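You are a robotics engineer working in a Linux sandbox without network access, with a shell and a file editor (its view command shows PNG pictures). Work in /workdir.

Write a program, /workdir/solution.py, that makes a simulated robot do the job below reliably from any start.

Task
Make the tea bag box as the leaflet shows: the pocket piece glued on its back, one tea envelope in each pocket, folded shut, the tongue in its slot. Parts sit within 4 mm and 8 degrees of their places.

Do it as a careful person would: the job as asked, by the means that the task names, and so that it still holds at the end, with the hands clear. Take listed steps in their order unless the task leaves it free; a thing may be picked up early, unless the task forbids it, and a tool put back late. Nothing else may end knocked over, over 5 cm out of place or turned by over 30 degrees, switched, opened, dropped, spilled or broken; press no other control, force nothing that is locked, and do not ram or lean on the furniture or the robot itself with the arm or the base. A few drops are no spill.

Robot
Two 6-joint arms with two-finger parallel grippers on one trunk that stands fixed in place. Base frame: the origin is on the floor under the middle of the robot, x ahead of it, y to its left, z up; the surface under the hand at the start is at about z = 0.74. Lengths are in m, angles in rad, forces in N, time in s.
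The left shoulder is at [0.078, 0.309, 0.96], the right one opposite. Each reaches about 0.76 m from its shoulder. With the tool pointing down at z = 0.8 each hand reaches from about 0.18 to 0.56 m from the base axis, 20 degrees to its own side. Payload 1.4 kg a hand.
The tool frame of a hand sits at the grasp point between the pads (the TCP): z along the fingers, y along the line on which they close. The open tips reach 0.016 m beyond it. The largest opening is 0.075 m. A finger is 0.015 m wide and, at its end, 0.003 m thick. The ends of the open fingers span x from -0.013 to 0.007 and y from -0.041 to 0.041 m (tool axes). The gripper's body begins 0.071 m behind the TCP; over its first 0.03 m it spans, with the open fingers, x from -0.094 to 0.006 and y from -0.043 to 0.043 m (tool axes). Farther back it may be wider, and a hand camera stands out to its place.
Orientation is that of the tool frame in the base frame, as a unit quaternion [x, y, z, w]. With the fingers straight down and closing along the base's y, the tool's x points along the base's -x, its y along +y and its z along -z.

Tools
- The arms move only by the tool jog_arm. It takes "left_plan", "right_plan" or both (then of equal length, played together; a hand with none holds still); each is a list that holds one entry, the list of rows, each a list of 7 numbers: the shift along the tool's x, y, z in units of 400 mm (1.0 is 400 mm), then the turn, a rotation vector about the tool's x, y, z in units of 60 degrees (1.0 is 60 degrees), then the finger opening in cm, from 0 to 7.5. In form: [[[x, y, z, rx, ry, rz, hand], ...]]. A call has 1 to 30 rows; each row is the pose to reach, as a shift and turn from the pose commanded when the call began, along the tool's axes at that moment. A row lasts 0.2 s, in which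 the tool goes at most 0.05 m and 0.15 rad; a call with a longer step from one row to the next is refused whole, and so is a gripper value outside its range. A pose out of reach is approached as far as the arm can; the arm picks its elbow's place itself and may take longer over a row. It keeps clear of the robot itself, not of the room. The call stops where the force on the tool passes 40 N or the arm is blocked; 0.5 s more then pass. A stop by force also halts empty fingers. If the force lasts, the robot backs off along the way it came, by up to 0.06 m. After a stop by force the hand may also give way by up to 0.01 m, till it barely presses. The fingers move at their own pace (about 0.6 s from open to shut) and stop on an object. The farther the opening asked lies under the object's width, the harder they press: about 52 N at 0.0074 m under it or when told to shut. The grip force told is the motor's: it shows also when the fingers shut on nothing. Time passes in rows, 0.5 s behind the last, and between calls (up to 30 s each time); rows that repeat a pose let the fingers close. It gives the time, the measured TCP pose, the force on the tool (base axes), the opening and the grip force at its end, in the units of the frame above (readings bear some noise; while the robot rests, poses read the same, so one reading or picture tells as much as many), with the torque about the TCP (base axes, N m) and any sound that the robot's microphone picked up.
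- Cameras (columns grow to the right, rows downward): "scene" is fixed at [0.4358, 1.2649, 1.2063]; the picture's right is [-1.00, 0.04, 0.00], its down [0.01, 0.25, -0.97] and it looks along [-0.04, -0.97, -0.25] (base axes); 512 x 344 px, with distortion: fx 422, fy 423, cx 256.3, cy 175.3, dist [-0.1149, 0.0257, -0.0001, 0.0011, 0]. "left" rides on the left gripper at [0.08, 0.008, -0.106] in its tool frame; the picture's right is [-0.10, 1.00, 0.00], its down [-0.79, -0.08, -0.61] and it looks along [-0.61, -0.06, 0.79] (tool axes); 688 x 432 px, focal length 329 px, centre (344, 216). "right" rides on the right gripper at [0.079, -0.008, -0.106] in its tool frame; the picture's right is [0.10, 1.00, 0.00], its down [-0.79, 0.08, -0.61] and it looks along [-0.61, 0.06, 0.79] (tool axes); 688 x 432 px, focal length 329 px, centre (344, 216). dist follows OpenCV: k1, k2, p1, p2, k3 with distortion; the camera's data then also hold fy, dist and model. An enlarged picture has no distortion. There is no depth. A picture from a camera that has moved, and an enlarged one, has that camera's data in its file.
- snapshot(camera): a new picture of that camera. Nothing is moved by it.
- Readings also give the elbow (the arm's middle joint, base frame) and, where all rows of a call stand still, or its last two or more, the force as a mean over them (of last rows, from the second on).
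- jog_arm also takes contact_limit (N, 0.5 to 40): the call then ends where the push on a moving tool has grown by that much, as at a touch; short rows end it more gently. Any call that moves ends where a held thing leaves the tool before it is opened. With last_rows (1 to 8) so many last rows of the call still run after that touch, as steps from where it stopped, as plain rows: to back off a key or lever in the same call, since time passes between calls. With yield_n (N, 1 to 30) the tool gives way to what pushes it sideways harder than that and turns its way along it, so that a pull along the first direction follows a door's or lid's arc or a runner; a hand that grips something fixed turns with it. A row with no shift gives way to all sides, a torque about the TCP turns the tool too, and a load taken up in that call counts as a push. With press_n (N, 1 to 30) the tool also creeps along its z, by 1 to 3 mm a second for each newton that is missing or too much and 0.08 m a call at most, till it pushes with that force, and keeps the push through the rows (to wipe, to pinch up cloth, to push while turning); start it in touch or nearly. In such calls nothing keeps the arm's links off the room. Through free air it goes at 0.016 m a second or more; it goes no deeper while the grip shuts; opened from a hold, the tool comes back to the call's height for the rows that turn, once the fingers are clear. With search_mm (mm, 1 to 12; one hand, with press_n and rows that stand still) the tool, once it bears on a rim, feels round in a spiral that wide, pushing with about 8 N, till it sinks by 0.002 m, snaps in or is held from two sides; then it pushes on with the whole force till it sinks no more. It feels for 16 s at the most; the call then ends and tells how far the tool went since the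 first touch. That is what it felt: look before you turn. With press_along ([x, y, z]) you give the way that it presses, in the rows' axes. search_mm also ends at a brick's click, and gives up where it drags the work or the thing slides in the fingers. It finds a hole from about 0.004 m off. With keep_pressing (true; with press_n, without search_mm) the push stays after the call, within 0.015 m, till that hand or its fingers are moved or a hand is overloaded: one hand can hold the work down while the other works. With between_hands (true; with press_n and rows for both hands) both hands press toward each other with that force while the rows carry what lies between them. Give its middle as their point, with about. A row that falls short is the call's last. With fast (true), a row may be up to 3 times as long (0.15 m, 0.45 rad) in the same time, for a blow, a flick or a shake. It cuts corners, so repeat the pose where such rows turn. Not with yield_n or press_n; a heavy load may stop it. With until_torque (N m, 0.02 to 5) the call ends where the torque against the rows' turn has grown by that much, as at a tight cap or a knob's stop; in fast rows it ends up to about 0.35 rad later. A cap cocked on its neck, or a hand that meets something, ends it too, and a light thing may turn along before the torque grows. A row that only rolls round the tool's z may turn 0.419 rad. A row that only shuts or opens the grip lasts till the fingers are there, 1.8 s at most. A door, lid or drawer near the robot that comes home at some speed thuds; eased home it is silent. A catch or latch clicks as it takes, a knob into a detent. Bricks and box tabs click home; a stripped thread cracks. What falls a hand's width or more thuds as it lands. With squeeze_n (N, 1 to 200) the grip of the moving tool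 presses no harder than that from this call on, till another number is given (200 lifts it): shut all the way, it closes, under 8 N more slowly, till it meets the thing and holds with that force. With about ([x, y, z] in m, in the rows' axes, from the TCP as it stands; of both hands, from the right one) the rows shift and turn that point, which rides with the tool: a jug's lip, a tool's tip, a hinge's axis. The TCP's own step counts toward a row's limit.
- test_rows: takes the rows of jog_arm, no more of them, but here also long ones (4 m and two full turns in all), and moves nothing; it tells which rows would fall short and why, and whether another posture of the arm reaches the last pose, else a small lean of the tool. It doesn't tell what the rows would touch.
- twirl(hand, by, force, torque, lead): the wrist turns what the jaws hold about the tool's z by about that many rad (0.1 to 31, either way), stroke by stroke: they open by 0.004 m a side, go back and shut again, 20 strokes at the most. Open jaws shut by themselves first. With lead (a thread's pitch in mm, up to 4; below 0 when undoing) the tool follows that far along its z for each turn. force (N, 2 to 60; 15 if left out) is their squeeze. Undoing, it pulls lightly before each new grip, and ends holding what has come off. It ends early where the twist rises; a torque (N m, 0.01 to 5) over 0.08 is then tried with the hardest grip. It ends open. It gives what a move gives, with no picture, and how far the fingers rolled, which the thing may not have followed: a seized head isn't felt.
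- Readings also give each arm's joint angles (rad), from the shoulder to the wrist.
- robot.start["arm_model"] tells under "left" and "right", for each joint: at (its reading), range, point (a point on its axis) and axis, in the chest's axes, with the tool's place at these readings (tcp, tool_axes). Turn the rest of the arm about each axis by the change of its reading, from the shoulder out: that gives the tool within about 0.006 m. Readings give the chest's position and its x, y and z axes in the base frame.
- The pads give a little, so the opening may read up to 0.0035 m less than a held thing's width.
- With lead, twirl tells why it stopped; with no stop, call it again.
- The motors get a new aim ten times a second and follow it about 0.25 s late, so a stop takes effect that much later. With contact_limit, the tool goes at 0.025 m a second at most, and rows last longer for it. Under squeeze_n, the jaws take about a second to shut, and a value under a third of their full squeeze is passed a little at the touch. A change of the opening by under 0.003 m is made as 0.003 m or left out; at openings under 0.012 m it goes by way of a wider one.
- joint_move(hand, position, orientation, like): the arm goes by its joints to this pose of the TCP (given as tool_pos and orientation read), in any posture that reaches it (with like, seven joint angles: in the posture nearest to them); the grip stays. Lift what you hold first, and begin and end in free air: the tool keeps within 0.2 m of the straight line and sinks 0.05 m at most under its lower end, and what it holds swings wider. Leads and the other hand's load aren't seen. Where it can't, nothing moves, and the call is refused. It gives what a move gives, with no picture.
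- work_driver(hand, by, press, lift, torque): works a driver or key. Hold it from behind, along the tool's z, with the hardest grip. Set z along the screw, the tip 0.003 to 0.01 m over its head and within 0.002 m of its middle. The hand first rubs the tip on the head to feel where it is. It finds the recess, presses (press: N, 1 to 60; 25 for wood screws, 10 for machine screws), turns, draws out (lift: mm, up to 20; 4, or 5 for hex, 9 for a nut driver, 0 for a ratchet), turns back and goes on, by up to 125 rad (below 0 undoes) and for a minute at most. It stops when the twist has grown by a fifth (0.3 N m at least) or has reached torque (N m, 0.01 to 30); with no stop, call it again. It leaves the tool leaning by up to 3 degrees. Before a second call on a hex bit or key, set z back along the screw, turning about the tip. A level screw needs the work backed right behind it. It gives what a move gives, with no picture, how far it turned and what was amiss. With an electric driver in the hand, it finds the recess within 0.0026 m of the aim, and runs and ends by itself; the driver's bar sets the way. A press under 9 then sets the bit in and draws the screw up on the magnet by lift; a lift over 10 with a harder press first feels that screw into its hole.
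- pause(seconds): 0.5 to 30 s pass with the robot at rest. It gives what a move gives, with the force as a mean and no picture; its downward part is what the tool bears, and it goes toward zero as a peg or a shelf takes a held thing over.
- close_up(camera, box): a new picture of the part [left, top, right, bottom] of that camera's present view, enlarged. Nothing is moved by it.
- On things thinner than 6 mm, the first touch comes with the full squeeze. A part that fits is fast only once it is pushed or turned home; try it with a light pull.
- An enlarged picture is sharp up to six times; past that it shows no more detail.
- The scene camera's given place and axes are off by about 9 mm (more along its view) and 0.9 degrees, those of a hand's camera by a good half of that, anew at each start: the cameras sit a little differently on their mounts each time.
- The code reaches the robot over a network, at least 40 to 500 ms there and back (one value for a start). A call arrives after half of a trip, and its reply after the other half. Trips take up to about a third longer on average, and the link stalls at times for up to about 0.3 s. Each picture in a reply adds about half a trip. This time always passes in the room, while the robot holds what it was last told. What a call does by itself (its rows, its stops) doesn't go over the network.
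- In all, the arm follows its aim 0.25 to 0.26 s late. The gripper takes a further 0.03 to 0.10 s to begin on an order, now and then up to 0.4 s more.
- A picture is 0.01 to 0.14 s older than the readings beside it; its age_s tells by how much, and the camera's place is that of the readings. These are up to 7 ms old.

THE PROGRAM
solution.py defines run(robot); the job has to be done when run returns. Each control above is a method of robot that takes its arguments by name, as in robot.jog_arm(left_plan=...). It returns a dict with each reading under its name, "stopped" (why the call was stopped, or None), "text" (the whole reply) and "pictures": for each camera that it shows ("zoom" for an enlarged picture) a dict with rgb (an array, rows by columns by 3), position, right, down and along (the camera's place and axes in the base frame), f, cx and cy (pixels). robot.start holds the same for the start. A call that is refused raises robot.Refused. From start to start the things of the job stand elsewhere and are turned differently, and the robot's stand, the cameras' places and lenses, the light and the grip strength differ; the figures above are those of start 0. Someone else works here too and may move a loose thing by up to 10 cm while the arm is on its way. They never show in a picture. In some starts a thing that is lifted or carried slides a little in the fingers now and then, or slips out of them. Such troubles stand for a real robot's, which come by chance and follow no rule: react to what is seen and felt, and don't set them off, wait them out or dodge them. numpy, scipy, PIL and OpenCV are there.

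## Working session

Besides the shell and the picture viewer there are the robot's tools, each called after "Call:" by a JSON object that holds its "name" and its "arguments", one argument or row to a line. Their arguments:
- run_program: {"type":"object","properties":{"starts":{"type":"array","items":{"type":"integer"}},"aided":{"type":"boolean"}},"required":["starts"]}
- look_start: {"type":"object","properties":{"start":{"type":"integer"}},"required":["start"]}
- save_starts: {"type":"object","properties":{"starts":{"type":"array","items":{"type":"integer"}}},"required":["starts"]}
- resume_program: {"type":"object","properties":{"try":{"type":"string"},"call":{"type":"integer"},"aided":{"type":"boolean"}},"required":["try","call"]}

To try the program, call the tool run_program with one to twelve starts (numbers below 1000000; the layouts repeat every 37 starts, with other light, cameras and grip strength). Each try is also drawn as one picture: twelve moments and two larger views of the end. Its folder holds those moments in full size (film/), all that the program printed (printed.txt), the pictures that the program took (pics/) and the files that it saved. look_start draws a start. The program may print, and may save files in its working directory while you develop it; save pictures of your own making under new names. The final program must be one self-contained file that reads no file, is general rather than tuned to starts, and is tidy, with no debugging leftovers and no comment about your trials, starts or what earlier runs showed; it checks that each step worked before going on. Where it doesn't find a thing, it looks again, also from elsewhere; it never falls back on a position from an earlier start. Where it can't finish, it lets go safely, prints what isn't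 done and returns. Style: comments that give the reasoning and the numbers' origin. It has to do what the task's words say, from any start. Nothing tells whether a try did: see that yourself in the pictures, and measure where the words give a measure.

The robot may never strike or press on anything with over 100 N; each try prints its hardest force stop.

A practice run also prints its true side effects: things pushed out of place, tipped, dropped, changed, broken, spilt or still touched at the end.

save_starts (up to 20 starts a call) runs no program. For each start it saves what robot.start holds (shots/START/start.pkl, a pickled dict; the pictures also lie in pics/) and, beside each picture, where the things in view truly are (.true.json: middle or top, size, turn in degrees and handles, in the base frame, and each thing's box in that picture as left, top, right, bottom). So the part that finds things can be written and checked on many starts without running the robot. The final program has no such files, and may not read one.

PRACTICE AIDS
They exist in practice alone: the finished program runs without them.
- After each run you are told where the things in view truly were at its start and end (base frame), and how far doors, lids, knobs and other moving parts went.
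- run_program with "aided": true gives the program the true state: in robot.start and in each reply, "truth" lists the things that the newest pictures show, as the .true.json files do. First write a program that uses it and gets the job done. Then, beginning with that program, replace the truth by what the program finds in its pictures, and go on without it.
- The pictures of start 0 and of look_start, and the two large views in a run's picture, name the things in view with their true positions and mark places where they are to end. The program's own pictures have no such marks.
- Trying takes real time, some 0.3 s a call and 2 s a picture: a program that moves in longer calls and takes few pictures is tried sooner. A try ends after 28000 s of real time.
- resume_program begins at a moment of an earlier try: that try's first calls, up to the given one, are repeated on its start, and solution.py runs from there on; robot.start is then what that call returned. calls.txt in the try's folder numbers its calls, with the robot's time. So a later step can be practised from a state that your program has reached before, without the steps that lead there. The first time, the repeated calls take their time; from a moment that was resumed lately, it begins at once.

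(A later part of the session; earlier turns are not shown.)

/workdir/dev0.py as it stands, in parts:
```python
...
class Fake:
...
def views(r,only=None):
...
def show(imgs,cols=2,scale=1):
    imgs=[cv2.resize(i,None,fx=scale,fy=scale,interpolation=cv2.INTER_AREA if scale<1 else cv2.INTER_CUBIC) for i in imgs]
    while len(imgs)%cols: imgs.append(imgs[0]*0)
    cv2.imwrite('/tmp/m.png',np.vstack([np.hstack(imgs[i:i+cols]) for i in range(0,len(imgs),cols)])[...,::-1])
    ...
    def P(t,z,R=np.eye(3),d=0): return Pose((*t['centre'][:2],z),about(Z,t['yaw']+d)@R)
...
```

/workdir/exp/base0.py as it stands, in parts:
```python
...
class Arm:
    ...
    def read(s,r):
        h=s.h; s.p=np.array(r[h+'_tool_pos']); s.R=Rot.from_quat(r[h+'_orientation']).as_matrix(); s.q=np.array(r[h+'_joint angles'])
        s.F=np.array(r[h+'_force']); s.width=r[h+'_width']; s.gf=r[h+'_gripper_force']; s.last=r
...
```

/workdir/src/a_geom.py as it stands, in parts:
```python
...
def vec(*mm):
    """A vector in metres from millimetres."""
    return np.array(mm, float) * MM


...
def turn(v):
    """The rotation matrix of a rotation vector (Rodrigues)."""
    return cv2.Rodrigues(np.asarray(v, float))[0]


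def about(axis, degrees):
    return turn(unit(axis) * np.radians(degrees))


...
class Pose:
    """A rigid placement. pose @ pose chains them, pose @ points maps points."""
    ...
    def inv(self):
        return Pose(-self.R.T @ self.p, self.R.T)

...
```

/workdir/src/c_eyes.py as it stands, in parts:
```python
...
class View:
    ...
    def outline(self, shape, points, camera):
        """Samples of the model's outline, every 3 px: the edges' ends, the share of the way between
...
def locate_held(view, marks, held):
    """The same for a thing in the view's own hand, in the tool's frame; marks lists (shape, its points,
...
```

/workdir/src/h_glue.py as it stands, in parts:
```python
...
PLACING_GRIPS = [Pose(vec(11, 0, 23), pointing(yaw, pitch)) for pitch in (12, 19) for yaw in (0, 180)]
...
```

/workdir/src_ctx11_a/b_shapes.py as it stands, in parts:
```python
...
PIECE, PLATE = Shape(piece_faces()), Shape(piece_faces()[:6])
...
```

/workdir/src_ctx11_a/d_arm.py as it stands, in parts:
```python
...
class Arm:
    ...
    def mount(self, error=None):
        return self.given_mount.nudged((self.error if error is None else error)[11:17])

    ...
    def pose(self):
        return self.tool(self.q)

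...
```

```bash
cd /workdir && ./s 073 200
```

```text
== 073_start2
#319 t399 PIECE OFFSET 0.84 cam [-91.63 5.36 207.32] u 0.55 yaw 0.0 [6.35 7.03]
#947 t1104    !! ['heard: click']
#956 t1113   shut 0.0 0.8276 1 box=[288.  59. 741.]/-178.0/0 front=90.8 bottom=90.0 tongue=100.1 flap=89.7 top=92.6
#960 t1119   shut 0.0 0.8421 1 box=[289.  59. 741.]/-178.0/0 flap=89.7 front=90.8 tongue=100.1 top=92.6 bottom=90.0
#967 t1132 end cpu 47.9268
#960 t1119 DONE fold the box shut box=[289.  59. 741.]/-178.
== 073_start3
#350 t490 PIECE OFFSET 0.85 cam [-40.06 158.84 177.78] u 0.7 yaw 0.382 [2. 3.43]
#1144 t1528    !! ['heard: click']
#1154 t1539   shut 0.0 0.8073 1 box=[293.  94. 741.]/-178.0/0 bottom=83.7 front=96.8 tongue=103.5 flap=82.9 top=98.5
#1158 t1546   shut 0.0 0.2018 1 box=[293.  96. 741.]/-177.0/0 flap=82.9 front=96.8 tongue=103.5 top=98.5 bottom=83.7
#1158 t1546 TROUBLE fold the box shut the tongue has not caught in its slot box=[293.  96. 741.]/-177.0/0 piece=[293.  97. 759.]/-177.0/0 envelope=[295. 106. 745.]/-177.0/0 envelope=[295. 106. 754.]/-
#1199 t1612 TROUBLE fold the box shut the box is not to be seen box=[293.  96. 741.]/-177.0/0 piece=[293.  97. 759.]/-177.0/0 envelope=[295. 106. 745.]/-177.0/0 envelope=[295. 106. 754.]/-177.0/0 enve
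#1199 t1612 end cpu 56.7712
#739 t1041 DONE slide the envelopes home box=[295.  93. 741.
== 073_start4
#306 t373 PIECE OFFSET 0.82 cam [-91.79 11.13 196.89] u -0.2 yaw 0.0 [6.02 7.5 ]
#440 t520 TROUBLE put the green envelope in the box is not where it was box=[355. 127. 742.]/168.0/0 piece=[356. 127. 760.]/167.0/0 envelope=[349.  93. 750.]/167.0/2 envelope=[ 339. -121.  782.]/-88.0
#446 t528    !! ['left hand out of reach, approached as far as the arm can: row 5 (row 5: the arm would meet the other arm; short by 0.005 m and 0.0 rad)']
#502 t582 TROUBLE put the green envelope in the box is not where it was box=[354. 112. 813.]/170.0/9 piece=[355. 115. 831.]/170.0/9 envelope=[347.  79. 825.]/168.0/8 envelope=[ 339. -121.  782.]/-88.0
#526 t611 TROUBLE put the green envelope in the box is not to be seen box=[353. 111. 851.]/170.0/9 piece=[354. 114. 870.]/170.0/9 envelope=[346.  78. 863.]/168.0/8 envelope=[ 339. -121.  782.]/-88.0/9
#547 t637 TROUBLE put the green envelope in the box is not to be seen box=[353. 109. 888.]/170.0/9 piece=[354. 112. 907.]/170.0/9 envelope=[345.  76. 901.]/168.0/9 envelope=[ 339. -121.  782.]/-88.0/9
#567 t661 TROUBLE put the green envelope in the box is not to be seen box=[353. 109. 889.]/170.0/10 piece=[354. 112. 907.]/170.0/10 envelope=[345.  76. 901.]/168.0/9 envelope=[ 339. -121.  782.]/-88.0
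#576 t681 end cpu 37.1909
#302 t370 DONE set the pocket piece on the back box=[431. 12
== 073_start5
#312 t430 PIECE OFFSET 0.84 cam [-100.62 -108.17 172.18] u 3.25 yaw 0.191 [5.4 3.86]
#456 t615 TROUBLE put the green envelope in the green envelope has turned in the fingers box=[334.  25. 741.]/156.0/0 piece=[336.  28. 759.]/157.0/0 envelope=[313. -24. 757.]/155.0/9 envelope=[ 337. -
#826 t1078    !! ['stopped in row 8 (left hand): the force on the tool passed its limit at 49 N (the readings are from after the stop); the commanded pose is now the measured one']
#826 t1078 TROUBLE fold the box shut the left hand was stopped on its way box=[306.  65. 741.]/175.0/0 piece=[306.  69. 759.]/176.0/0 envelope=[304.  41. 745.]/175.0/0 envelope=[305.  43. 752.]/175.0/
#860 t1125    !! ['stopped in row 2 (left hand): the force on the tool passed its limit at 46 N (the readings are from after the stop); the commanded pose is now the measured one']
#860 t1125 TROUBLE fold the box shut the left hand was stopped box=[303.  65. 741.]/174.0/0 piece=[304.  69. 759.]/175.0/0 envelope=[301.  42. 745.]/174.0/1 envelope=[301.  44. 752.]/175.0/5 envelope=
#860 t1125 end cpu 50.824
#807 t1055 DONE slide the envelopes home box=[307.  49. 741.
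== 073_start6
#498 t555 PIECE OFFSET 0.83 cam [-129.8 -124.09 143.1 ] u -2.6 yaw -0.6685 [4.97 5.68]
#1229 t1307 TROUBLE fold the box shut the box is not to be made out box=[315.  81. 741.]/-176.0/0 piece=[314.  79. 759.]/-176.0/0 envelope=[315.  88. 745.]/-176.0/0 envelope=[315.  88. 754.]/-176.0/0 
#1315 t1402 TROUBLE fold the box shut the box is not to be made out box=[315.  76. 741.]/-176.0/0 piece=[314.  74. 759.]/-176.0/0 envelope=[315.  83. 745.]/-176.0/0 envelope=[315.  83. 754.]/-176.0/0 
#1315 t1402 end cpu 58.5223
#935 t1042 DONE slide the envelopes home box=[316.  81. 741.
== 073_start7
#315 t426 PIECE OFFSET 0.82 cam [ -79.67 -124.5 142.26] u -0.5 yaw -0.2865 [8.08 2.83]
#465 t604 TROUBLE put the yellow envelope in no room to take the yellow  [File "solution.py", line 1195, in approach', '    grip = first_good(grips, lambda g: self.grip_ease(arm, name, self.where[name
#494 t637 TROUBLE put the yellow envelope in no room to take the yellow  [File "solution.py", line 1195, in approach', '    grip = first_good(grips, lambda g: self.grip_ease(arm, name, self.where[name
#521 t668 TROUBLE put the yellow envelope in no room to take the yellow  [File "solution.py", line 1195, in approach', '    grip = first_good(grips, lambda g: self.grip_ease(arm, name, self.where[name
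#548 t700 TROUBLE put the yellow envelope in no room to take the yellow  [File "solution.py", line 1195, in approach', '    grip = first_good(grips, lambda g: self.grip_ease(arm, name, self.where[name
#576 t732 TROUBLE put the yellow envelope in no room to take the yellow  [File "solution.py", line 1195, in approach', '    grip = first_good(grips, lambda g: self.grip_ease(arm, name, self.where[name
#580 t736 end cpu 33.106
#464 t601 DONE put the green envelope in box=[335.  -3. 741.
```

```bash
cd /workdir && for s in 5 6; do echo "== $s"; sed -n '/DONE spread/,/PIECE OFF/p' runs/073_start$s/out.txt | grep -v "  ease \| checkpoint" | cut -c1-165 | (head -9; echo ...; tail -9); done
```

```text
== 5
#260 t362 DONE spread the glue box=[425.  23. 741.]/-64.0/0 piece=[289. 172. 758.]/168.0/0 envelope=[ 514. -203.  782.]/-80.0/90 envelope=[ 337. -236.  782.]/-80.0/9
#263 t367   sight piece 0.974 ([290.2 174.  739.3] mm, [ 0.  -0.2 78.6] deg) [ 1.09 1.21 -1.08]
#272 t376   sight piece 0.9537 ([290.1 174.1 739. ] mm, [ 0.1 -0.2 78.5] deg) [-0.09 0.09 -0.29]
#279 t385   shut on piece 0.0642 7.4 [0. 0.4 0.4]
#283 t390   held piece 0.7241 ([-10.6  -0.7  31.5] mm, [-179.1   -0.5   14.3] deg) [-4.16 -0.66 6.74] [ 0.35 -2.91 0.06]
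#284 t390   gauge [0.73 0.78] [-0.63 -0.51 1.1 ] [ 0.74 -0.49 0.41]
#289 t399   unmoved 0 0.5665
#289 t399   sight box 0.9528 ([426.5  27.4 741.1] mm, [   0.4   -0.1 -153.8] deg) [ 0.65 0.9 -0.28]
#289 t399   hover 0.02 1.7773 [-1.77 0.01 -0.07]
...
== 6
#392 t436 DONE spread the glue box=[510.  35. 741.]/-47.0/0 piece=[320. 195. 758.]/162.0/0 envelope=[ 565. -205.  782.]/-85.0/90 envelope=[ 385. -220.  782.]/-85.0/9
#396 t441   sight piece 0.9458 ([318.8 189.5 738.5] mm, [-0.3 -0.3 71.9] deg) [ 1.43 -0.44 -1.28]
#401 t445   sight piece 0.933 ([317.9 188.1 738. ] mm, [-0.4 -0.2 71.8] deg) [-0.97 -1.32 -0.48]
#407 t453   shut on piece 0.0673 7.0 [0. 0.9 0.3]
#411 t457   held piece 0.8571 ([-3.8 -0.5 25.6] mm, [177.2   0.3 -28.2] deg) [-1.77 -0.5 1.68] [-0.49 -0.79 0.4 ]
#412 t457   gauge [0.8 0.81] [-0.32 0.01 0.5 ] [-0.06 -0.19 -0.03]
#421 t470   unmoved 0 0.697
#421 t470   sight box 0.9831 ([508.9  28.4 741.1] mm, [   0.1   -0.1 -136.7] deg) [0.87 0.62 0.45]
#421 t470   hover 0.02 0.6891 [-0.63 -0.26 0.29]
...
```

```bash
cd /workdir && for s in 5 6; do echo "== $s"; sed -n '/DONE spread/,/PIECE OFF/p' runs/073_start$s/out.txt | grep  "line up\|blank\|gauge\|PIECE\|unmoved\|held" | cut -c1-150 | tail -14; grep -A2 "^#[0-9]* t[0-9]* calibrated" runs/073_start$s/out.txt | cut -c1-220; done
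```

```text
== 5
#283 t390   held piece 0.7241 ([-10.6  -0.7  31.5] mm, [-179.1   -0.5   14.3] deg) [-4.16 -0.66 6.74] [ 0.35 -2.91 0.06]
#284 t390   gauge [0.73 0.78] [-0.63 -0.51 1.1 ] [ 0.74 -0.49 0.41]
#289 t399   unmoved 0 0.5665
#293 t404   unmoved 0 0.5879
#294 t404   blank 1.0 [ 1.09 -0.98 -0.17]
#294 t404   line up 0 [-0.65 -0.65 -0.94 -0.93] [-0.79 0.56 8.1 ] [8.21 8.7 7.98 7.49]
#304 t420   unmoved 0 0.584
#305 t420   blank 0.9848 [-0.24 -0.06 -0.2 ]
#305 t420   line up 4 [0.04 0.04 0. 0. ] [0.02 0.27 8.62] [8.75 8.62 8.5 8.63]
#312 t430 PIECE OFFSET 0.84 cam [-100.62 -108.17 172.18] u 3.25 yaw 0.191 [5.4 3.86]
#106 t168 calibrated ([425.4  25.7 741.5] mm, [  -0.    -0.  -153.6] deg) [ 0.56 1.19 15.01] [-0.03 0.02 0.07 -0.58] [-0.02 0.02 0.06 0.38]
#106 t168    left [-0.25 -0.53 -0.03 -2.11 0.35 0.33] [-11.5 1.58 -1.98 -0.2 -8.77] [2.5 3.8 0.84] [ 0.3 -0.24 0.51] [1.44 1.77 0.43]
#106 t168    right [-0.92 -0.69 0.09 2.32 -2.07 1.86] [11.07 -1.15 -3.73 8.35 2.79] [ 3.09 -0.86 -0.58] [-0.02 -0.76 -0.4 ] [ 1.36 0.46 -0.42]
== 6
#467 t521   line up 10 [-0.64 -0.64 -0.52 -0.52] [-0.58 -1.04 6.11] [6.15 6.15 6.07 6.07]
#472 t527   unmoved 0 0.7032
#473 t527   blank 1.0 [-0.07 -0.08 0.18]
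#473 t527   line up 11 [0.72 0.72 0.74 0.74] [0.73 0.85 7.4 ] [7.42 7.33 7.38 7.47]
#480 t536   unmoved 0 0.7056
#481 t536   blank 0.992 [-0.32 0.06 -0.07]
#481 t536   line up 13 [0.49 0.49 0.26 0.26] [0.38 0.38 6.9 ] [6.91 6.77 6.88 7.02]
#485 t541   unmoved 0 0.7079
#486 t541   blank 0.9919 [ 0.61 -0.04 0.16]
#486 t541   line up 14 [-1.06 -1.06 -0.9 -0.9 ] [-0.98 -0.26 7.21] [7.02 7.38 7.4 7.05]
#491 t547   unmoved 0 0.7047
#492 t547   blank 0.984 [ 0.3 0.13 -0.06]
#492 t547   line up 15 [-0.37 -0.37 -0.38 -0.38] [-0.38 0.86 7.17] [7.04 7.25 7.3 7.1 ]
#498 t555 PIECE OFFSET 0.83 cam [-129.8 -124.09 143.1 ] u -2.6 yaw -0.6685 [4.97 5.68]
#123 t171 calibrated ([508.5  27.1 741.5] mm, [  -0.    -0.  -136.7] deg) [ 0.66 1.04 17.81] [ 0.01 0.03 0.12 -0.37] [-0.02 0.03 0.26 -0.16]
#123 t171    left [-0.2 -0.22 -0.02 -0.26 -1.68 1.15] [-1.78 -0.46 -0.64 -0.72 -8.1 ] [1.54 3.75 5.63] [0.34 0.31 0.33] [1.97 0.05 2.58]
#123 t171    right [-0.3 0.13 -0.21 2.38 2.4 -2.33] [ 2.29 0.9 -4.44 0.67 -13.63] [-3.86 5.79 9.85] [-0.07 0.16 0.02] [ 1.78 0.94 -0.84]
```

```bash
cd /workdir && cat > t53.py <<'E'
exec(open('dev0.py').read())
ims=[]
for run,ns in(('073_start5',(283,284,304,305)),('073_start6',(411,412,491,492))):
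    V=views(run,ns)
    for n in ns:
        v=V[n]; ims.append(cv2.resize(v.rgb,(430,270),interpolation=cv2.INTER_AREA))
        T=v.truth; T=T['things'] if isinstance(T,dict) else T
        print(run,n,[(t['name'][-5:],t['centre'],t.get('yaw'),t.get('tilt')) for t in T if t['name'].endswith(('piece','box'))])
show(ims,4)
E
python3 t53.py
```

```text
073_start5 283 [('g box', [0.425, 0.023, 0.741], -64.0, 0), ('piece', [0.29, 0.17, 0.845], 168.0, 0)]
073_start5 284 [('g box', [0.425, 0.023, 0.741], -64.0, 0), ('piece', [0.29, 0.17, 0.845], 168.0, 0)]
073_start5 304 [('g box', [0.425, 0.023, 0.741], -64.0, 0), ('piece', [0.423, 0.022, 0.774], -63.0, 3)]
073_start5 305 [('g box', [0.425, 0.023, 0.741], -64.0, 0), ('piece', [0.423, 0.022, 0.774], -63.0, 3)]
073_start6 411 [('g box', [0.51, 0.035, 0.741], -47.0, 0), ('piece', [0.32, 0.193, 0.847], 162.0, 0)]
073_start6 412 [('g box', [0.51, 0.035, 0.741], -47.0, 0), ('piece', [0.32, 0.193, 0.847], 162.0, 0)]
073_start6 491 [('g box', [0.51, 0.035, 0.741], -47.0, 0), ('piece', [0.512, 0.036, 0.768], -47.0, 1)]
073_start6 492 [('g box', [0.51, 0.035, 0.741], -47.0, 0), ('piece', [0.512, 0.036, 0.768], -47.0, 1)]
```

View /tmp/m.png

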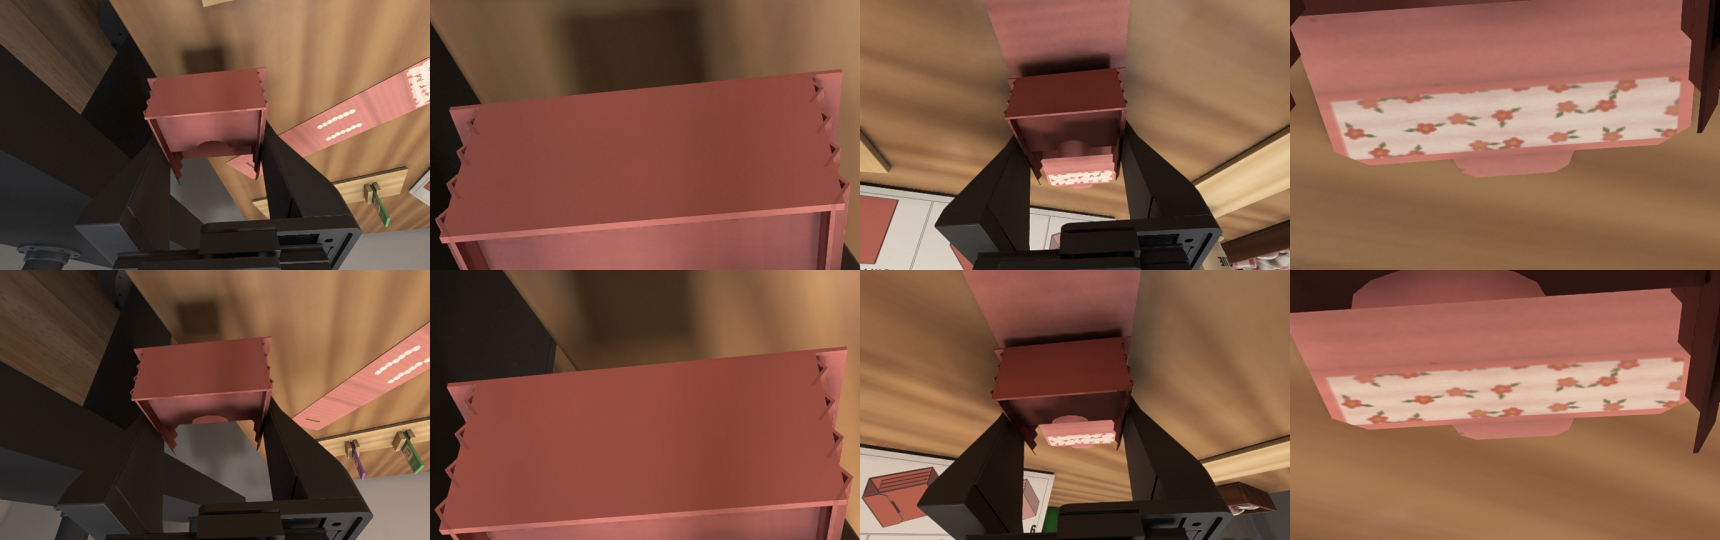

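```bash
cd /workdir && cat > t53.py <<'E'
exec(open('dev0.py').read())
def tp(v,name):
    T=v.truth; T=T['things'] if isinstance(T,dict) else T
    return [t for t in T if t['name'].endswith(name)][0]
ims=[]
for run,ns in(('073_start5',(283,284)),):
    V=views(run,ns); v,z=V[ns[0]],V[ns[1]]; cam=v.arm.mount(); t=tp(v,'piece')
    true=v.arm.pose.inv()@Pose(t['centre'],about(Z,t['yaw']-90))@Pose(vec(0,0,-17.8)); print('true',true)
    prior=Pose(vec(-6.4,0,24.8),PLACING_GRIPS[1].inv().R); print(PLACING_GRIPS[0].inv(),PLACING_GRIPS[1].inv())
    prior=Pose(vec(-6.4,0,24.8),true.R)
    h,s=locate_held(v,[(PIECE,PIECE.points,'card')],prior); print(h,s)
    bad=Pose(vec(-11.2,-1.2,32.6),turn(np.radians([-179.1,-.5,14.3])))
    for view in (v,z):
        img=view.rgb.copy()
        for P,col in((bad,(255,255,0)),(h,(0,255,255))):
            for p in view.outline(PIECE,P@PIECE.points,cam)[2]: cv2.circle(img,tuple(np.round(p).astype(int)),0,col,-1)
        ims.append(img if view is z else cv2.resize(img[80:330,150:548],(688,432),interpolation=cv2.INTER_CUBIC))
show(ims,2)
E
python3 t53.py
```

```text
true ([-9.1  0.4 24.9] mm, [179.    0.8 -18.5] deg)
([15.5  0.  20.2] mm, [  -0. -168.   -0.] deg) ([-6.   0.  24.8] mm, [179.   -0.  -18.8] deg)
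([-10.6  -0.6  31.6] mm, [-179.1   -0.5   14.2] deg) 0.7413793103448276
```

```bash
cd /workdir; wc -l src/*.py; cat build.py; cat m1.py; cat devkit.py; cat ed.py; cat o s; nproc; free -g
```

```text
   137 src/a_geom.py
   122 src/b_shapes.py
   281 src/c_eyes.py
   201 src/d_arm.py
    99 src/e_room.py
   301 src/f_survey.py
   212 src/g_handle.py
   251 src/h_glue.py
    96 src/i_box.py
    87 src/j_fill.py
   331 src/k_fold.py
    86 src/l_job.py
  2204 total
# build.py main.py [run tag]: dev build -> solution.py ; build.py final -> the deliverable
import sys,glob,re,base64,zlib,pickle
src=''.join(open(f).read() for f in sorted(glob.glob('/workdir/src/[a-y]_*.py')))
if sys.argv[1]=='final':
    out=''.join(l for l in (src+open('/workdir/src/z_run.py').read()).splitlines(True) if not l.rstrip().endswith('# DEV'))
else:
    c=''
    if len(sys.argv)>2:
        d=glob.glob(f'/workdir/runs/{sys.argv[2]}*')[0]; raw=open(f'{d}/ck_{sys.argv[3]}.pkl','rb').read(); c=base64.b64encode(zlib.compress(raw)).decode(); print('resume',d.split('/')[-1],'call',pickle.loads(raw)['n'])
    out=src+open('/workdir/devkit.py').read()+f'CHECKPOINT={c!r}\n'+open(sys.argv[1]).read()
compile(out,'solution.py','exec'); open('/workdir/solution.py','w').write(out)
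def main(job):
    job.work()

# ---------------- DEV HARNESS ----------------
import pickle,base64,zlib,traceback,sys,time
np.set_printoptions(precision=2,suppress=True,linewidth=200)
_out=open('out.txt','w'); _R=[None]
def note(*a):
    r=_R[0]; print('#%d t%.0f'%(r.n,r.t),*[(' '.join(str(x).split()) if isinstance(x,np.ndarray) else round(float(x),4) if isinstance(x,(float,np.floating)) else x) for x in a],file=_out,flush=True)
class Log:
    def __init__(s,robot,n=0):
        s.r=robot; s.start=robot.start; s.Refused=robot.Refused; s.log=[]; s.n=n; s.t=robot.start.get('time',0); s.truth=robot.start.get('truth'); s.pics=0
    def __getattr__(s,name):
        def f(**kw):
            s.n+=1; r=getattr(s.r,name)(**kw); s.t=r.get('time',s.t)
            if r.get('truth'): s.truth=r['truth']
            ex=[l for l in r['text'].split('\n') if not l.startswith(('time','left','right','chest','taken','stops so far')) and 'times; it has' not in l or 'out of reach' in l]
            if ex: note('   !!',ex)
            s.log.append((s.n,name,kw,{k:v for k,v in r.items() if k not in('pictures','text')})); return r
        return f
def things():
    T=_R[0].truth or []; return T['things'] if isinstance(T,dict) else T
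def tr(*names):
    return ' '.join(t['name'].split()[-1]+'='+(str(t['now']) if 'now' in t else '%s/%s/%s'%(np.array(t['centre'])*1000,t.get('yaw'),t.get('tilt'))) for t in things() if any(t['name'].endswith(n) for n in names))
HING=('box','bottom','front','top','flap','tongue')
def enc(o):
    if isinstance(o,Pose): return ('POSE',o.p,o.R)
    if isinstance(o,dict): return {k:enc(v) for k,v in o.items()}
    if isinstance(o,(list,tuple)): return type(o)(enc(v) for v in o)
    return o
def dec(o):
    if isinstance(o,tuple) and len(o)==3 and isinstance(o[0],str) and o[0]=='POSE': return Pose(o[1],o[2])
    if isinstance(o,dict): return {k:dec(v) for k,v in o.items()}
    if isinstance(o,(list,tuple)): return type(o)(dec(v) for v in o)
    return o
def armstate(a): return enc({k:v for k,v in vars(a).items() if k not in('robot','chain')})
def ck(job,tag):
    st=dict(n=_R[0].n,t=_R[0].t,model=job.model_,arms={h:armstate(a) for h,a in job.arms.items()},blocks=enc(job.room.blocks),
            job=enc({k:v for k,v in vars(job).items() if k not in('robot','arms','left','right','room','model_','pictured')}))
    pickle.dump(st,open(f'ck_{tag}.pkl','wb')); note('== checkpoint',tag)
def restore(cls,robot,st):
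    job=cls.__new__(cls); job.robot=robot; job.arms={}; job.model_=st['model']
    for h in('left','right'):
        a=job.arms[h]=Arm.__new__(Arm); a.robot=robot; a.chain=Chain(st['model'],h); vars(a).update(dec(st['arms'][h]))
    job.left,job.right=job.arms['left'],job.arms['right']; job.room=Room(job.arms); job.room.blocks=dec(st['blocks']); vars(job).update(dec(st['job'])); job.pictured={}; return job
_views=[]
_vinit=View.__init__
def _vi(s,arm,picture,whole=None):
    _vinit(s,arm,picture,whole); _views.append(dict(n=_R[0].n,zoom=whole is not None,hand=arm.hand,arm=armstate(arm),pos=list(picture['position']),truth=_R[0].truth))
if 'OFFLINE' not in globals(): View.__init__=_vi
def scene(tag,p,w=70):
    robot=_R[0]; c=JOB[0].model_['scene']; d=np.array(p)-c['position']; z=d@c['along']; W,H=c['size']
    u=c['cx']+c['f']*(d@c['right'])/z; v=c['cy']+c['f']*(d@c['down'])/z; hh=w*H/W
    u=np.clip(u,w,W-w); v=np.clip(v,hh,H-hh)
    robot.close_up(camera='scene',box=[int(u-w),int(v-hh),int(u+w),int(v+hh)]); note(tag,tr(*HING))
JOB=[None]
def run(robot):
    cls=globals().get('Job',Bench)
    if CHECKPOINT:
        st=pickle.loads(zlib.decompress(base64.b64decode(CHECKPOINT))); robot=_R[0]=Log(robot,st['n']); robot.t=st['t']; job=restore(cls,robot,st)
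    else:
        robot=_R[0]=Log(robot); job=cls(robot); c=robot.start['pictures']['scene']
        job.model_={k:robot.start[k] for k in('arm_model','chest position','chest axes')}
        job.model_['scene']={**{k:v for k,v in c.items() if k!='rgb'},'size':c['rgb'].shape[1::-1]}
    JOB[0]=job
    try: main(job)
    except Exception: note('CRASH',traceback.format_exc())
    finally: note('end cpu',time.process_time()); pickle.dump({'model':job.model_,'log':robot.log,'views':_views},open('log.pkl','wb'))
def topview(job,arm=None):
    arm=arm or job.left; box=job.where['box']; c=box@vec(-82,0,0); ahead=heading(c-arm.chain.base)
    poses=[facing(c,pointing(ahead+y,p),d) for d in(.2,.23) for p in(-20,-10,0,10,20) for y in(0,20,-20,40,-40,60,-60,80,-80)]
    poses=sorted(poses,key=lambda p:np.linalg.norm((box.inv()@(p@arm.mount()).p-vec(-100,0,200))*(1,.6,.5)))
    job.room.travel(arm,first_good(poses,lambda p:job.room.ease(arm,[p]),'topview')); view=job.look(arm)
    z=job.enlarge(view, box@(np.array([(u,v,0) for u in(-127,-40) for v in(-42,42)])*MM))
    b,s=locate([view],BOX,'card',box,(.003,.003,.003,.02,.02,.02)); z.hide(b@PIECE.points,None,3); b,s=locate([z],BLANK,'card',b,(.003,.003,.003,.02,.02,.02),(12,8,5,3,2)); o=[]
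    for vs in (range(-35,-25),range(25,35)):
        us=np.arange(-48,-41,.05); px=z.pixels(b@(np.array([[(u,y,1.2) for u in us] for y in vs]).reshape(-1,3)*MM))
        g=gaussian_filter1d(map_coordinates(z.rgb[...,0].astype(float),[px[:,1],px[:,0]],order=1).reshape(len(vs),-1).mean(0),2,order=1); o+=[us[np.argmax(g)]+44.5,g.max()]
    note('PIECE OFFSET',round(s,2),'cam',b.inv()@view.camera.p/MM,'u',(o[0]+o[2])/2,'yaw',np.degrees((o[0]-o[2])/60),np.array(o[1::2]))
def edge(job,down=0):
    arm=job.left; view=job.look(arm); job.gauge_blank(view); b=job.where['box']; P=arm.pose@job.held['piece'][1]; o=[]
    h=1.2+(0 if down else (b.inv()@P@vec(-44.5,0,0))[2]/MM)
    z=job.enlarge(view,b@np.array([vec(-44.5,-39,h),vec(-44.5,39,h)]))
    for vs in (range(-35,-25),range(25,35)):
        us=np.arange(-48,-41,.05); px=z.pixels(b@(np.array([[(u,y,h) for u in us] for y in vs]).reshape(-1,3)*MM))
        g=gaussian_filter1d(map_coordinates(z.rgb[...,0].astype(float),[px[:,1],px[:,0]],order=1).reshape(len(vs),-1).mean(0),2,order=1); o+=[us[np.argmax(g)]+44.5,g.max()]
    return np.array(o[::2])
def strip(job,down=0):
    arm=job.left; view=job.look(arm); job.gauge_blank(view); b=job.where['box']; P=arm.pose@job.held['piece'][1]; o=[]
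    h=35.6+(0 if down else (b.inv()@P@vec(44.5,0,0))[2]/MM)
    z=job.enlarge(view,b@np.array([vec(44.5,-39,h),vec(44.5,39,h),vec(44.5,0,h-36)]))
    for vs in (range(-30,-20),range(20,30)):
        us=np.arange(38,51,.05); px=z.pixels(b@(np.array([[(u,y,h) for u in us] for y in vs]).reshape(-1,3)*MM))
        g=gaussian_filter1d(map_coordinates(z.rgb[...,0].astype(float),[px[:,1],px[:,0]],order=1).reshape(len(vs),-1).mean(0),2,order=1); o+=[us[np.argmin(g)]-44.5]
    return np.array(o)
def sub(p,old,new,cnt=1):
    p='/workdir/src/'+p; s=open(p).read(); assert old in s,(p,old); open(p,'w').write(s.replace(old,new,cnt))
def cut(p,a,b,new):
    p='/workdir/src/'+p; s=open(p).read(); i=s.index(a); j=s.index(b,i) if b else len(s); open(p,'w').write(s[:i]+new+s[j:])
#!/bin/bash
# print the log of the newest (or the named) run
d=$(ls -d /workdir/runs/${1}* | tail -1); echo $d; grep -v ' spot \| view \|   left \|   right \|^    \| sight \| unmoved \|  ease ' $d/out.txt | cut -c1-${2:-200}
#!/bin/bash
# summary of all starts of a run
for d in $(ls -d /workdir/runs/${1}*); do echo "== $(basename $d)"; grep -E 'TROUBLE|CRASH|Error|PIECE OFF|  shut [0-9]| bent |heard|end cpu|!!' $d/out.txt | sed 's/box=.*\[\x27  File/ [File/' | cut -c1-${2:-170}; grep DONE $d/out.txt | tail -1 | cut -c1-60; done
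2
               total        used        free      shared  buff/cache   available
Mem:               3           0           3           0           0           3
Swap:              0           0           0
```

```bash
cd /workdir; cat src/a_geom.py src/b_shapes.py
```

```text
import contextlib
import copy

import cv2
import numpy as np
from scipy.ndimage import gaussian_filter1d, map_coordinates
from scipy.optimize import least_squares
from scipy.spatial.transform import Rotation

MM = 0.001
X, Y, Z = np.eye(3)


def vec(*mm):
    """A vector in metres from millimetres."""
    return np.array(mm, float) * MM


def unit(v):
    return np.asarray(v, float) / np.linalg.norm(v)


def turn(v):
    """The rotation matrix of a rotation vector (Rodrigues)."""
    return cv2.Rodrigues(np.asarray(v, float))[0]


def about(axis, degrees):
    return turn(unit(axis) * np.radians(degrees))


def rotvec(R):
    return Rotation.from_matrix(R).as_rotvec()


def wrap(degrees):
    return (degrees + 180.0) % 360.0 - 180.0


def heading(v):
    return np.degrees(np.arctan2(v[1], v[0]))


class Pose:
    """A rigid placement. pose @ pose chains them, pose @ points maps points."""

    def __init__(self, p=(0, 0, 0), R=None):
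        self.p = np.array(p, float)
        self.R = np.eye(3) if R is None else np.array(R, float)

    def __matmul__(self, other):
        if isinstance(other, Pose):
            return Pose(self.R @ other.p + self.p, self.R @ other.R)
        return np.asarray(other) @ self.R.T + self.p

    def inv(self):
        return Pose(-self.R.T @ self.p, self.R.T)

    def shifted(self, d):
        return Pose(self.p + d, self.R)

    def nudged(self, x):
        """Shifted by x[:3] and turned by x[3:] about its own origin, both in the outer axes."""
        return Pose(self.p + x[:3], turn(x[3:6]) @ self.R)

    def minus(self, other):
        return np.r_[self.p - other.p, rotvec(self.R @ other.R.T)]

    @property
    def yaw(self):
        return heading(self.R[:, 0])

    def __repr__(self):
        return f"({np.round(self.p / MM, 1)} mm, {np.round(np.degrees(rotvec(self.R)), 1)} deg)"


def pointing(yaw, pitch=0.0, roll=0.0):
    """Tool axes: fingers down and the camera behind them for one who faces along yaw; pitch
    swings the fingertips forward, roll swings them to the left."""
    return about(Z, yaw) @ about(Y, -pitch) @ about(X, roll) @ np.diag([-1.0, 1.0, -1.0])


class Chain:
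    """An arm's kinematics, from robot.start["arm_model"]. The third of its seven joints is fixed."""
    MOVING = [0, 1, 3, 4, 5, 6]

    def __init__(self, start, hand):
        model = start["arm_model"][hand]
        chest = Pose(start["chest position"], np.array(start["chest axes"]).T)
        self.at = np.array(model["at"])[self.MOVING]
        self.limits = np.array(model["range"])[self.MOVING]
        self.points = chest @ np.array(model["point"])[self.MOVING]
        self.axes = np.array([unit(chest.R @ model["axis"][j]) for j in self.MOVING])
        u, _, vt = np.linalg.svd(np.array(model["tool_axes"]).T)
        self.tool = chest @ Pose(model["tcp"], u @ vt)
        # With the elbow and the wrist's yaw at a right angle and all else at zero, the upper arm
        # stands up and the hand points ahead: the link lengths for the inverse are read off there.
        tool, points, axes = self.forward([0, 0, np.pi / 2, 0, np.pi / 2, 0], True)
        self.base = points[0]
        self.signs = np.sign([axes[0, 2], axes[4, 2], axes[5, 0]])
        wrist = np.array([points[4, 0], self.base[1], points[3, 2]])
        self.wrist_in_tool = tool.inv() @ wrist
        self.shoulder = np.array([points[1, 0] - self.base[0], points[1, 2]])
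        self.upper = points[2, 2] - points[1, 2]
        fore = points[3] - points[2]
        self.fore, self.fore_bend = np.hypot(fore[0], fore[2]), np.arctan2(fore[2], fore[0])
        self.hand = wrist[0] - points[3, 0]

    def forward(self, q, with_joints=False):
        link, points, axes = Pose(), [], []
        for point, axis, angle in zip(self.points, self.axes, np.asarray(q) - self.at):
            points.append(link @ point)
            axes.append(link.R @ axis)
            R = turn(axis * angle)
            link = link @ Pose(point - R @ point, R)
        tool = link @ self.tool
        return (tool, np.array(points), np.array(axes)) if with_joints else tool

    def inverse(self, pose):
        """Joint angles (elbow up) and the least room that is left to a joint's limit or to the
        stretched arm, in rad; below zero the pose is out of reach."""
        wrist = pose @ self.wrist_in_tool - self.base
        swing = np.arctan2(wrist[1], wrist[0])
        R = turn(Z * -swing) @ pose.R
        dip, yaw = np.arctan2(-R[2, 2], R[0, 2]), np.arcsin(np.clip(R[1, 2], -1, 1))
        rest = (turn(Y * dip) @ turn(Z * yaw)).T @ R
        roll = np.arctan2(rest[2, 1], rest[1, 1])
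        ahead = np.hypot(wrist[0], wrist[1]) - self.hand * np.cos(dip) - self.shoulder[0]
        up = wrist[2] + self.base[2] + self.hand * np.sin(dip) - self.shoulder[1]
        cos = (ahead ** 2 + up ** 2 - self.upper ** 2 - self.fore ** 2) / (2 * self.upper * self.fore)
        bend = np.arccos(np.clip(cos, -1, 1))
        lean = np.arctan2(ahead, up) - np.arctan2(self.fore * np.sin(bend), self.upper + self.fore * np.cos(bend))
        elbow = bend + self.fore_bend
        q = np.array([swing * self.signs[0], lean, elbow, dip + np.pi / 2 - lean - elbow,
                      np.pi / 2 + yaw * self.signs[1], roll * self.signs[2]])
        stretch = bend - 0.25 if cos < 1 else -0.25 - (cos - 1) * 3
        return q, min(np.min(q - self.limits[:, 0]), np.min(self.limits[:, 1] - q), stretch)


# ------------------------------------------------------------------------------------------------
# The things of the job. All sizes are in mm, measured on the parts with the hand cameras.
#
# The box's frame lies on the inside of the back panel, in its middle: u (x) runs along the blank
# toward the front panel, v (y) across it, w (z) up. The pocket piece has the same frame when it is
# in its place. An envelope's frame is in its middle, with x toward the edge that goes in first.
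# ------------------------------------------------------------------------------------------------
TABLE = 0.74
CARD = 1.5
LEDGES = ((-7.5, 0.8), (-7.5, 10.1), (-1.5, 19.0))    # u where each pocket's floor begins, w of it
MOUTHS = (-7.5, -1.5, 4.7)                            # u where each pocket's roof begins
ROOFS = (9.7, 18.6, 27.4)                             # and its w
ORDER = ("green", "yellow", "purple")                 # the leaflet's steps 3 to 5, lowest pocket first


class Shape:
    """A thing as a set of flat faces; points are in metres."""

    def __init__(self, faces):
        self.points = np.concatenate(faces) * MM
        self.faces = np.split(np.arange(len(self.points)), np.cumsum([len(f) for f in faces])[:-1])
        self.edges = np.concatenate([np.c_[f, np.roll(f, -1)] for f in self.faces])


def prism(outline, low, high):
    """The faces of a plane outline drawn up from one height to another."""
    a, b = (np.c_[outline, np.full(len(outline), h)] for h in (low, high))
    return [a, b] + [np.array([a[i - 1], a[i], b[i], b[i - 1]]) for i in range(len(a))]


def oblong(u0, u1, v):
    return np.array([(u0, -v), (u1, -v), (u1, v), (u0, v)], float)


def piece_faces():
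    """A plate, two pleated side walls, the end wall and three dividers with stepped mouths."""
    faces = prism(oblong(-44.5, 44.5, 39), 0, 1.2)
    pleats = [(34.5 if i % 2 else 31.5, 1.2 + 4.3 * i) for i in range(9)]
    for side in (1, -1):
        for (v0, w0), (v1, w1) in zip(pleats, pleats[1:]):
            faces.append([(-29.4, side * v0, w0), (44, side * v0, w0), (44, side * v1, w1), (-29.4, side * v1, w1)])
    faces.append([(44.3, -33, 0.8), (44.3, 33, 0.8), (44.3, 33, 35.6), (44.3, -33, 35.6)])
    return faces + [np.c_[oblong(u, 44, 32), np.full(4, w)] for u, w in zip(MOUTHS, ROOFS)]


def round_faces(profile, sides=20):
    """A turned body from its (radius, height) profile."""
    ring = np.array([(np.cos(a), np.sin(a)) for a in np.arange(sides) * 2 * np.pi / sides])
    rings = [np.c_[ring * r, np.full(sides, h)] for r, h in profile]
    return [rings[0], rings[-1]] + [np.array([a[i - 1], a[i], b[i], b[i - 1]])
                                    for a, b in zip(rings, rings[1:]) for i in range(sides)]


# The blank's creases: u of each and the way (+u or -u) in which its wing runs on.
BOTTOM, FRONT, TOP, FLAP, TONGUE = range(5)
CREASES = ((46, 1), (84, 1), (-46, -1), (-86, -1), (-116, -1))
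FRONT_END, TONGUE_END, SLOT = 173, -125, 145.5
FLAT, SHUT = np.zeros(5), np.full(5, 90.0)
PANELS = (oblong(-46, 46, 40), oblong(46, 84, 40), oblong(84, FRONT_END, 40), oblong(-86, -46, 40),
          np.array([(-86, -40), (-86, 40), (-110, 40), (-116, 34), (-116, -34), (-110, -40)], float),
          np.array([(-116, -13.5), (-116, 13.5), (-122, 13.5), (-125, 10.5), (-125, -10.5), (-122, -13.5)]))


def panel_frames(angles):
    """For the back and the panel behind each crease: where a point of the flat blank goes to."""
    frames = [Pose()]
    for k, ((u, way), angle) in enumerate(zip(CREASES, angles)):
        axis, R = vec(u, 0, -CARD / 2), about(Y, -way * angle)
        frames.append(frames[0 if k in (BOTTOM, TOP) else -1] @ Pose(axis - R @ axis, R))
    return frames


class Box(Shape):
    """The blank, with or without the pocket piece; folded() gives its points at some angles."""

    def __init__(self, with_piece):
        parts = [prism(panel, -CARD, 0) for panel in PANELS]
        if with_piece:
            parts[0] += piece_faces()
        super().__init__(sum(parts, []))
        self.panel = np.concatenate([np.full(sum(map(len, part)), k) for k, part in enumerate(parts)])

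    def folded(self, angles):
        points = self.points.copy()
        for k, frame in enumerate(panel_frames(angles)):
            points[self.panel == k] = frame @ self.points[self.panel == k]
        return points


BLANK, BOX = Box(False), Box(True)
PIECE, PLATE = Shape(piece_faces()), Shape(piece_faces()[:6])
# An envelope is 68 x 56 x 5 with rounded edges: two slabs stand for the rounding.
ENVELOPE = Shape(prism(oblong(-34, 34, 28), -1, 1) + prism(oblong(-33, 33, 27), -2.5, 2.5))
RACKED = Shape(prism(oblong(-34, 16, 28), -1, 1) + prism(oblong(-33, 16, 27), -2.5, 2.5))   # above the rack's bars
# The shut front's marks, from the slot's middle: the slot and the white oval that is printed beyond it.
SLIT = Shape([np.c_[oblong(-2, 2, 15.5), np.zeros(4)]])
OVAL = Shape([[(36.6 + 21.2 * np.cos(a), 24.2 * np.sin(a), 0) for a in np.radians(range(0, 360, 10))]])
# The flap's white print, from the middle of the tongue's crease.
PRINT = Shape([[(-27, -37, 0), (-7, -37, 0), (-3, -33, 0), (-3, 33, 0), (-7, 37, 0), (-27, 37, 0)]])
BOARD = Shape(prism(oblong(-150, 150, 60), 0, 8))
# The bottle's frame is at its nozzle; the holder hides all under 30 mm.
HOLSTERED = Shape(round_faces([(15, 32), (15, 102), (13, 106), (9, 108)]))
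BOTTLE = Shape(round_faces([(13, 30.5), (14.9, 32.5), (14.9, 102), (13, 106), (9, 108)]))
NOZZLE = Shape(round_faces([(0.8, 0), (3, 21.8), (8, 21.9), (8, 25)]))
BAND = Shape(round_faces([(14.9, 83.1), (14.9, 94)])[9:17])         # the green band's side toward -x
HOLE = Shape(round_faces([(9.3, 29.9), (9.3, 30)]))                 # the holder's, in the same frame


def finger_points(side, opening):
    """Corners of a finger in the tool's frame: a plate that thickens and widens away from its tip."""
    return np.array([(x, side * (opening / MM / 2 + y), z) for x, z, thick in
                     ((7, 16, 3), (-13, 16, 3), (7, -24, 13), (7, -56, 24), (-94, -56, 24))
                     for y in (0, thick)]) * MM


HAND_BODY = np.array([(x, y, z) for x in (-94, 7) for y in (-50, 50) for z in (-63, -101)]) * MM
TIP = vec(-3, 0, 16)            # the middle of the fingers' ends,
TOE, HEEL = vec(7, 0, 16), vec(-13, 0, 16)      # their corner on the camera's side, and the other
# The corner of each fingertip that the hand's camera sees topmost, from the finger's inner face.
APEX = vec(5.0, 1.7, 16.0)
```

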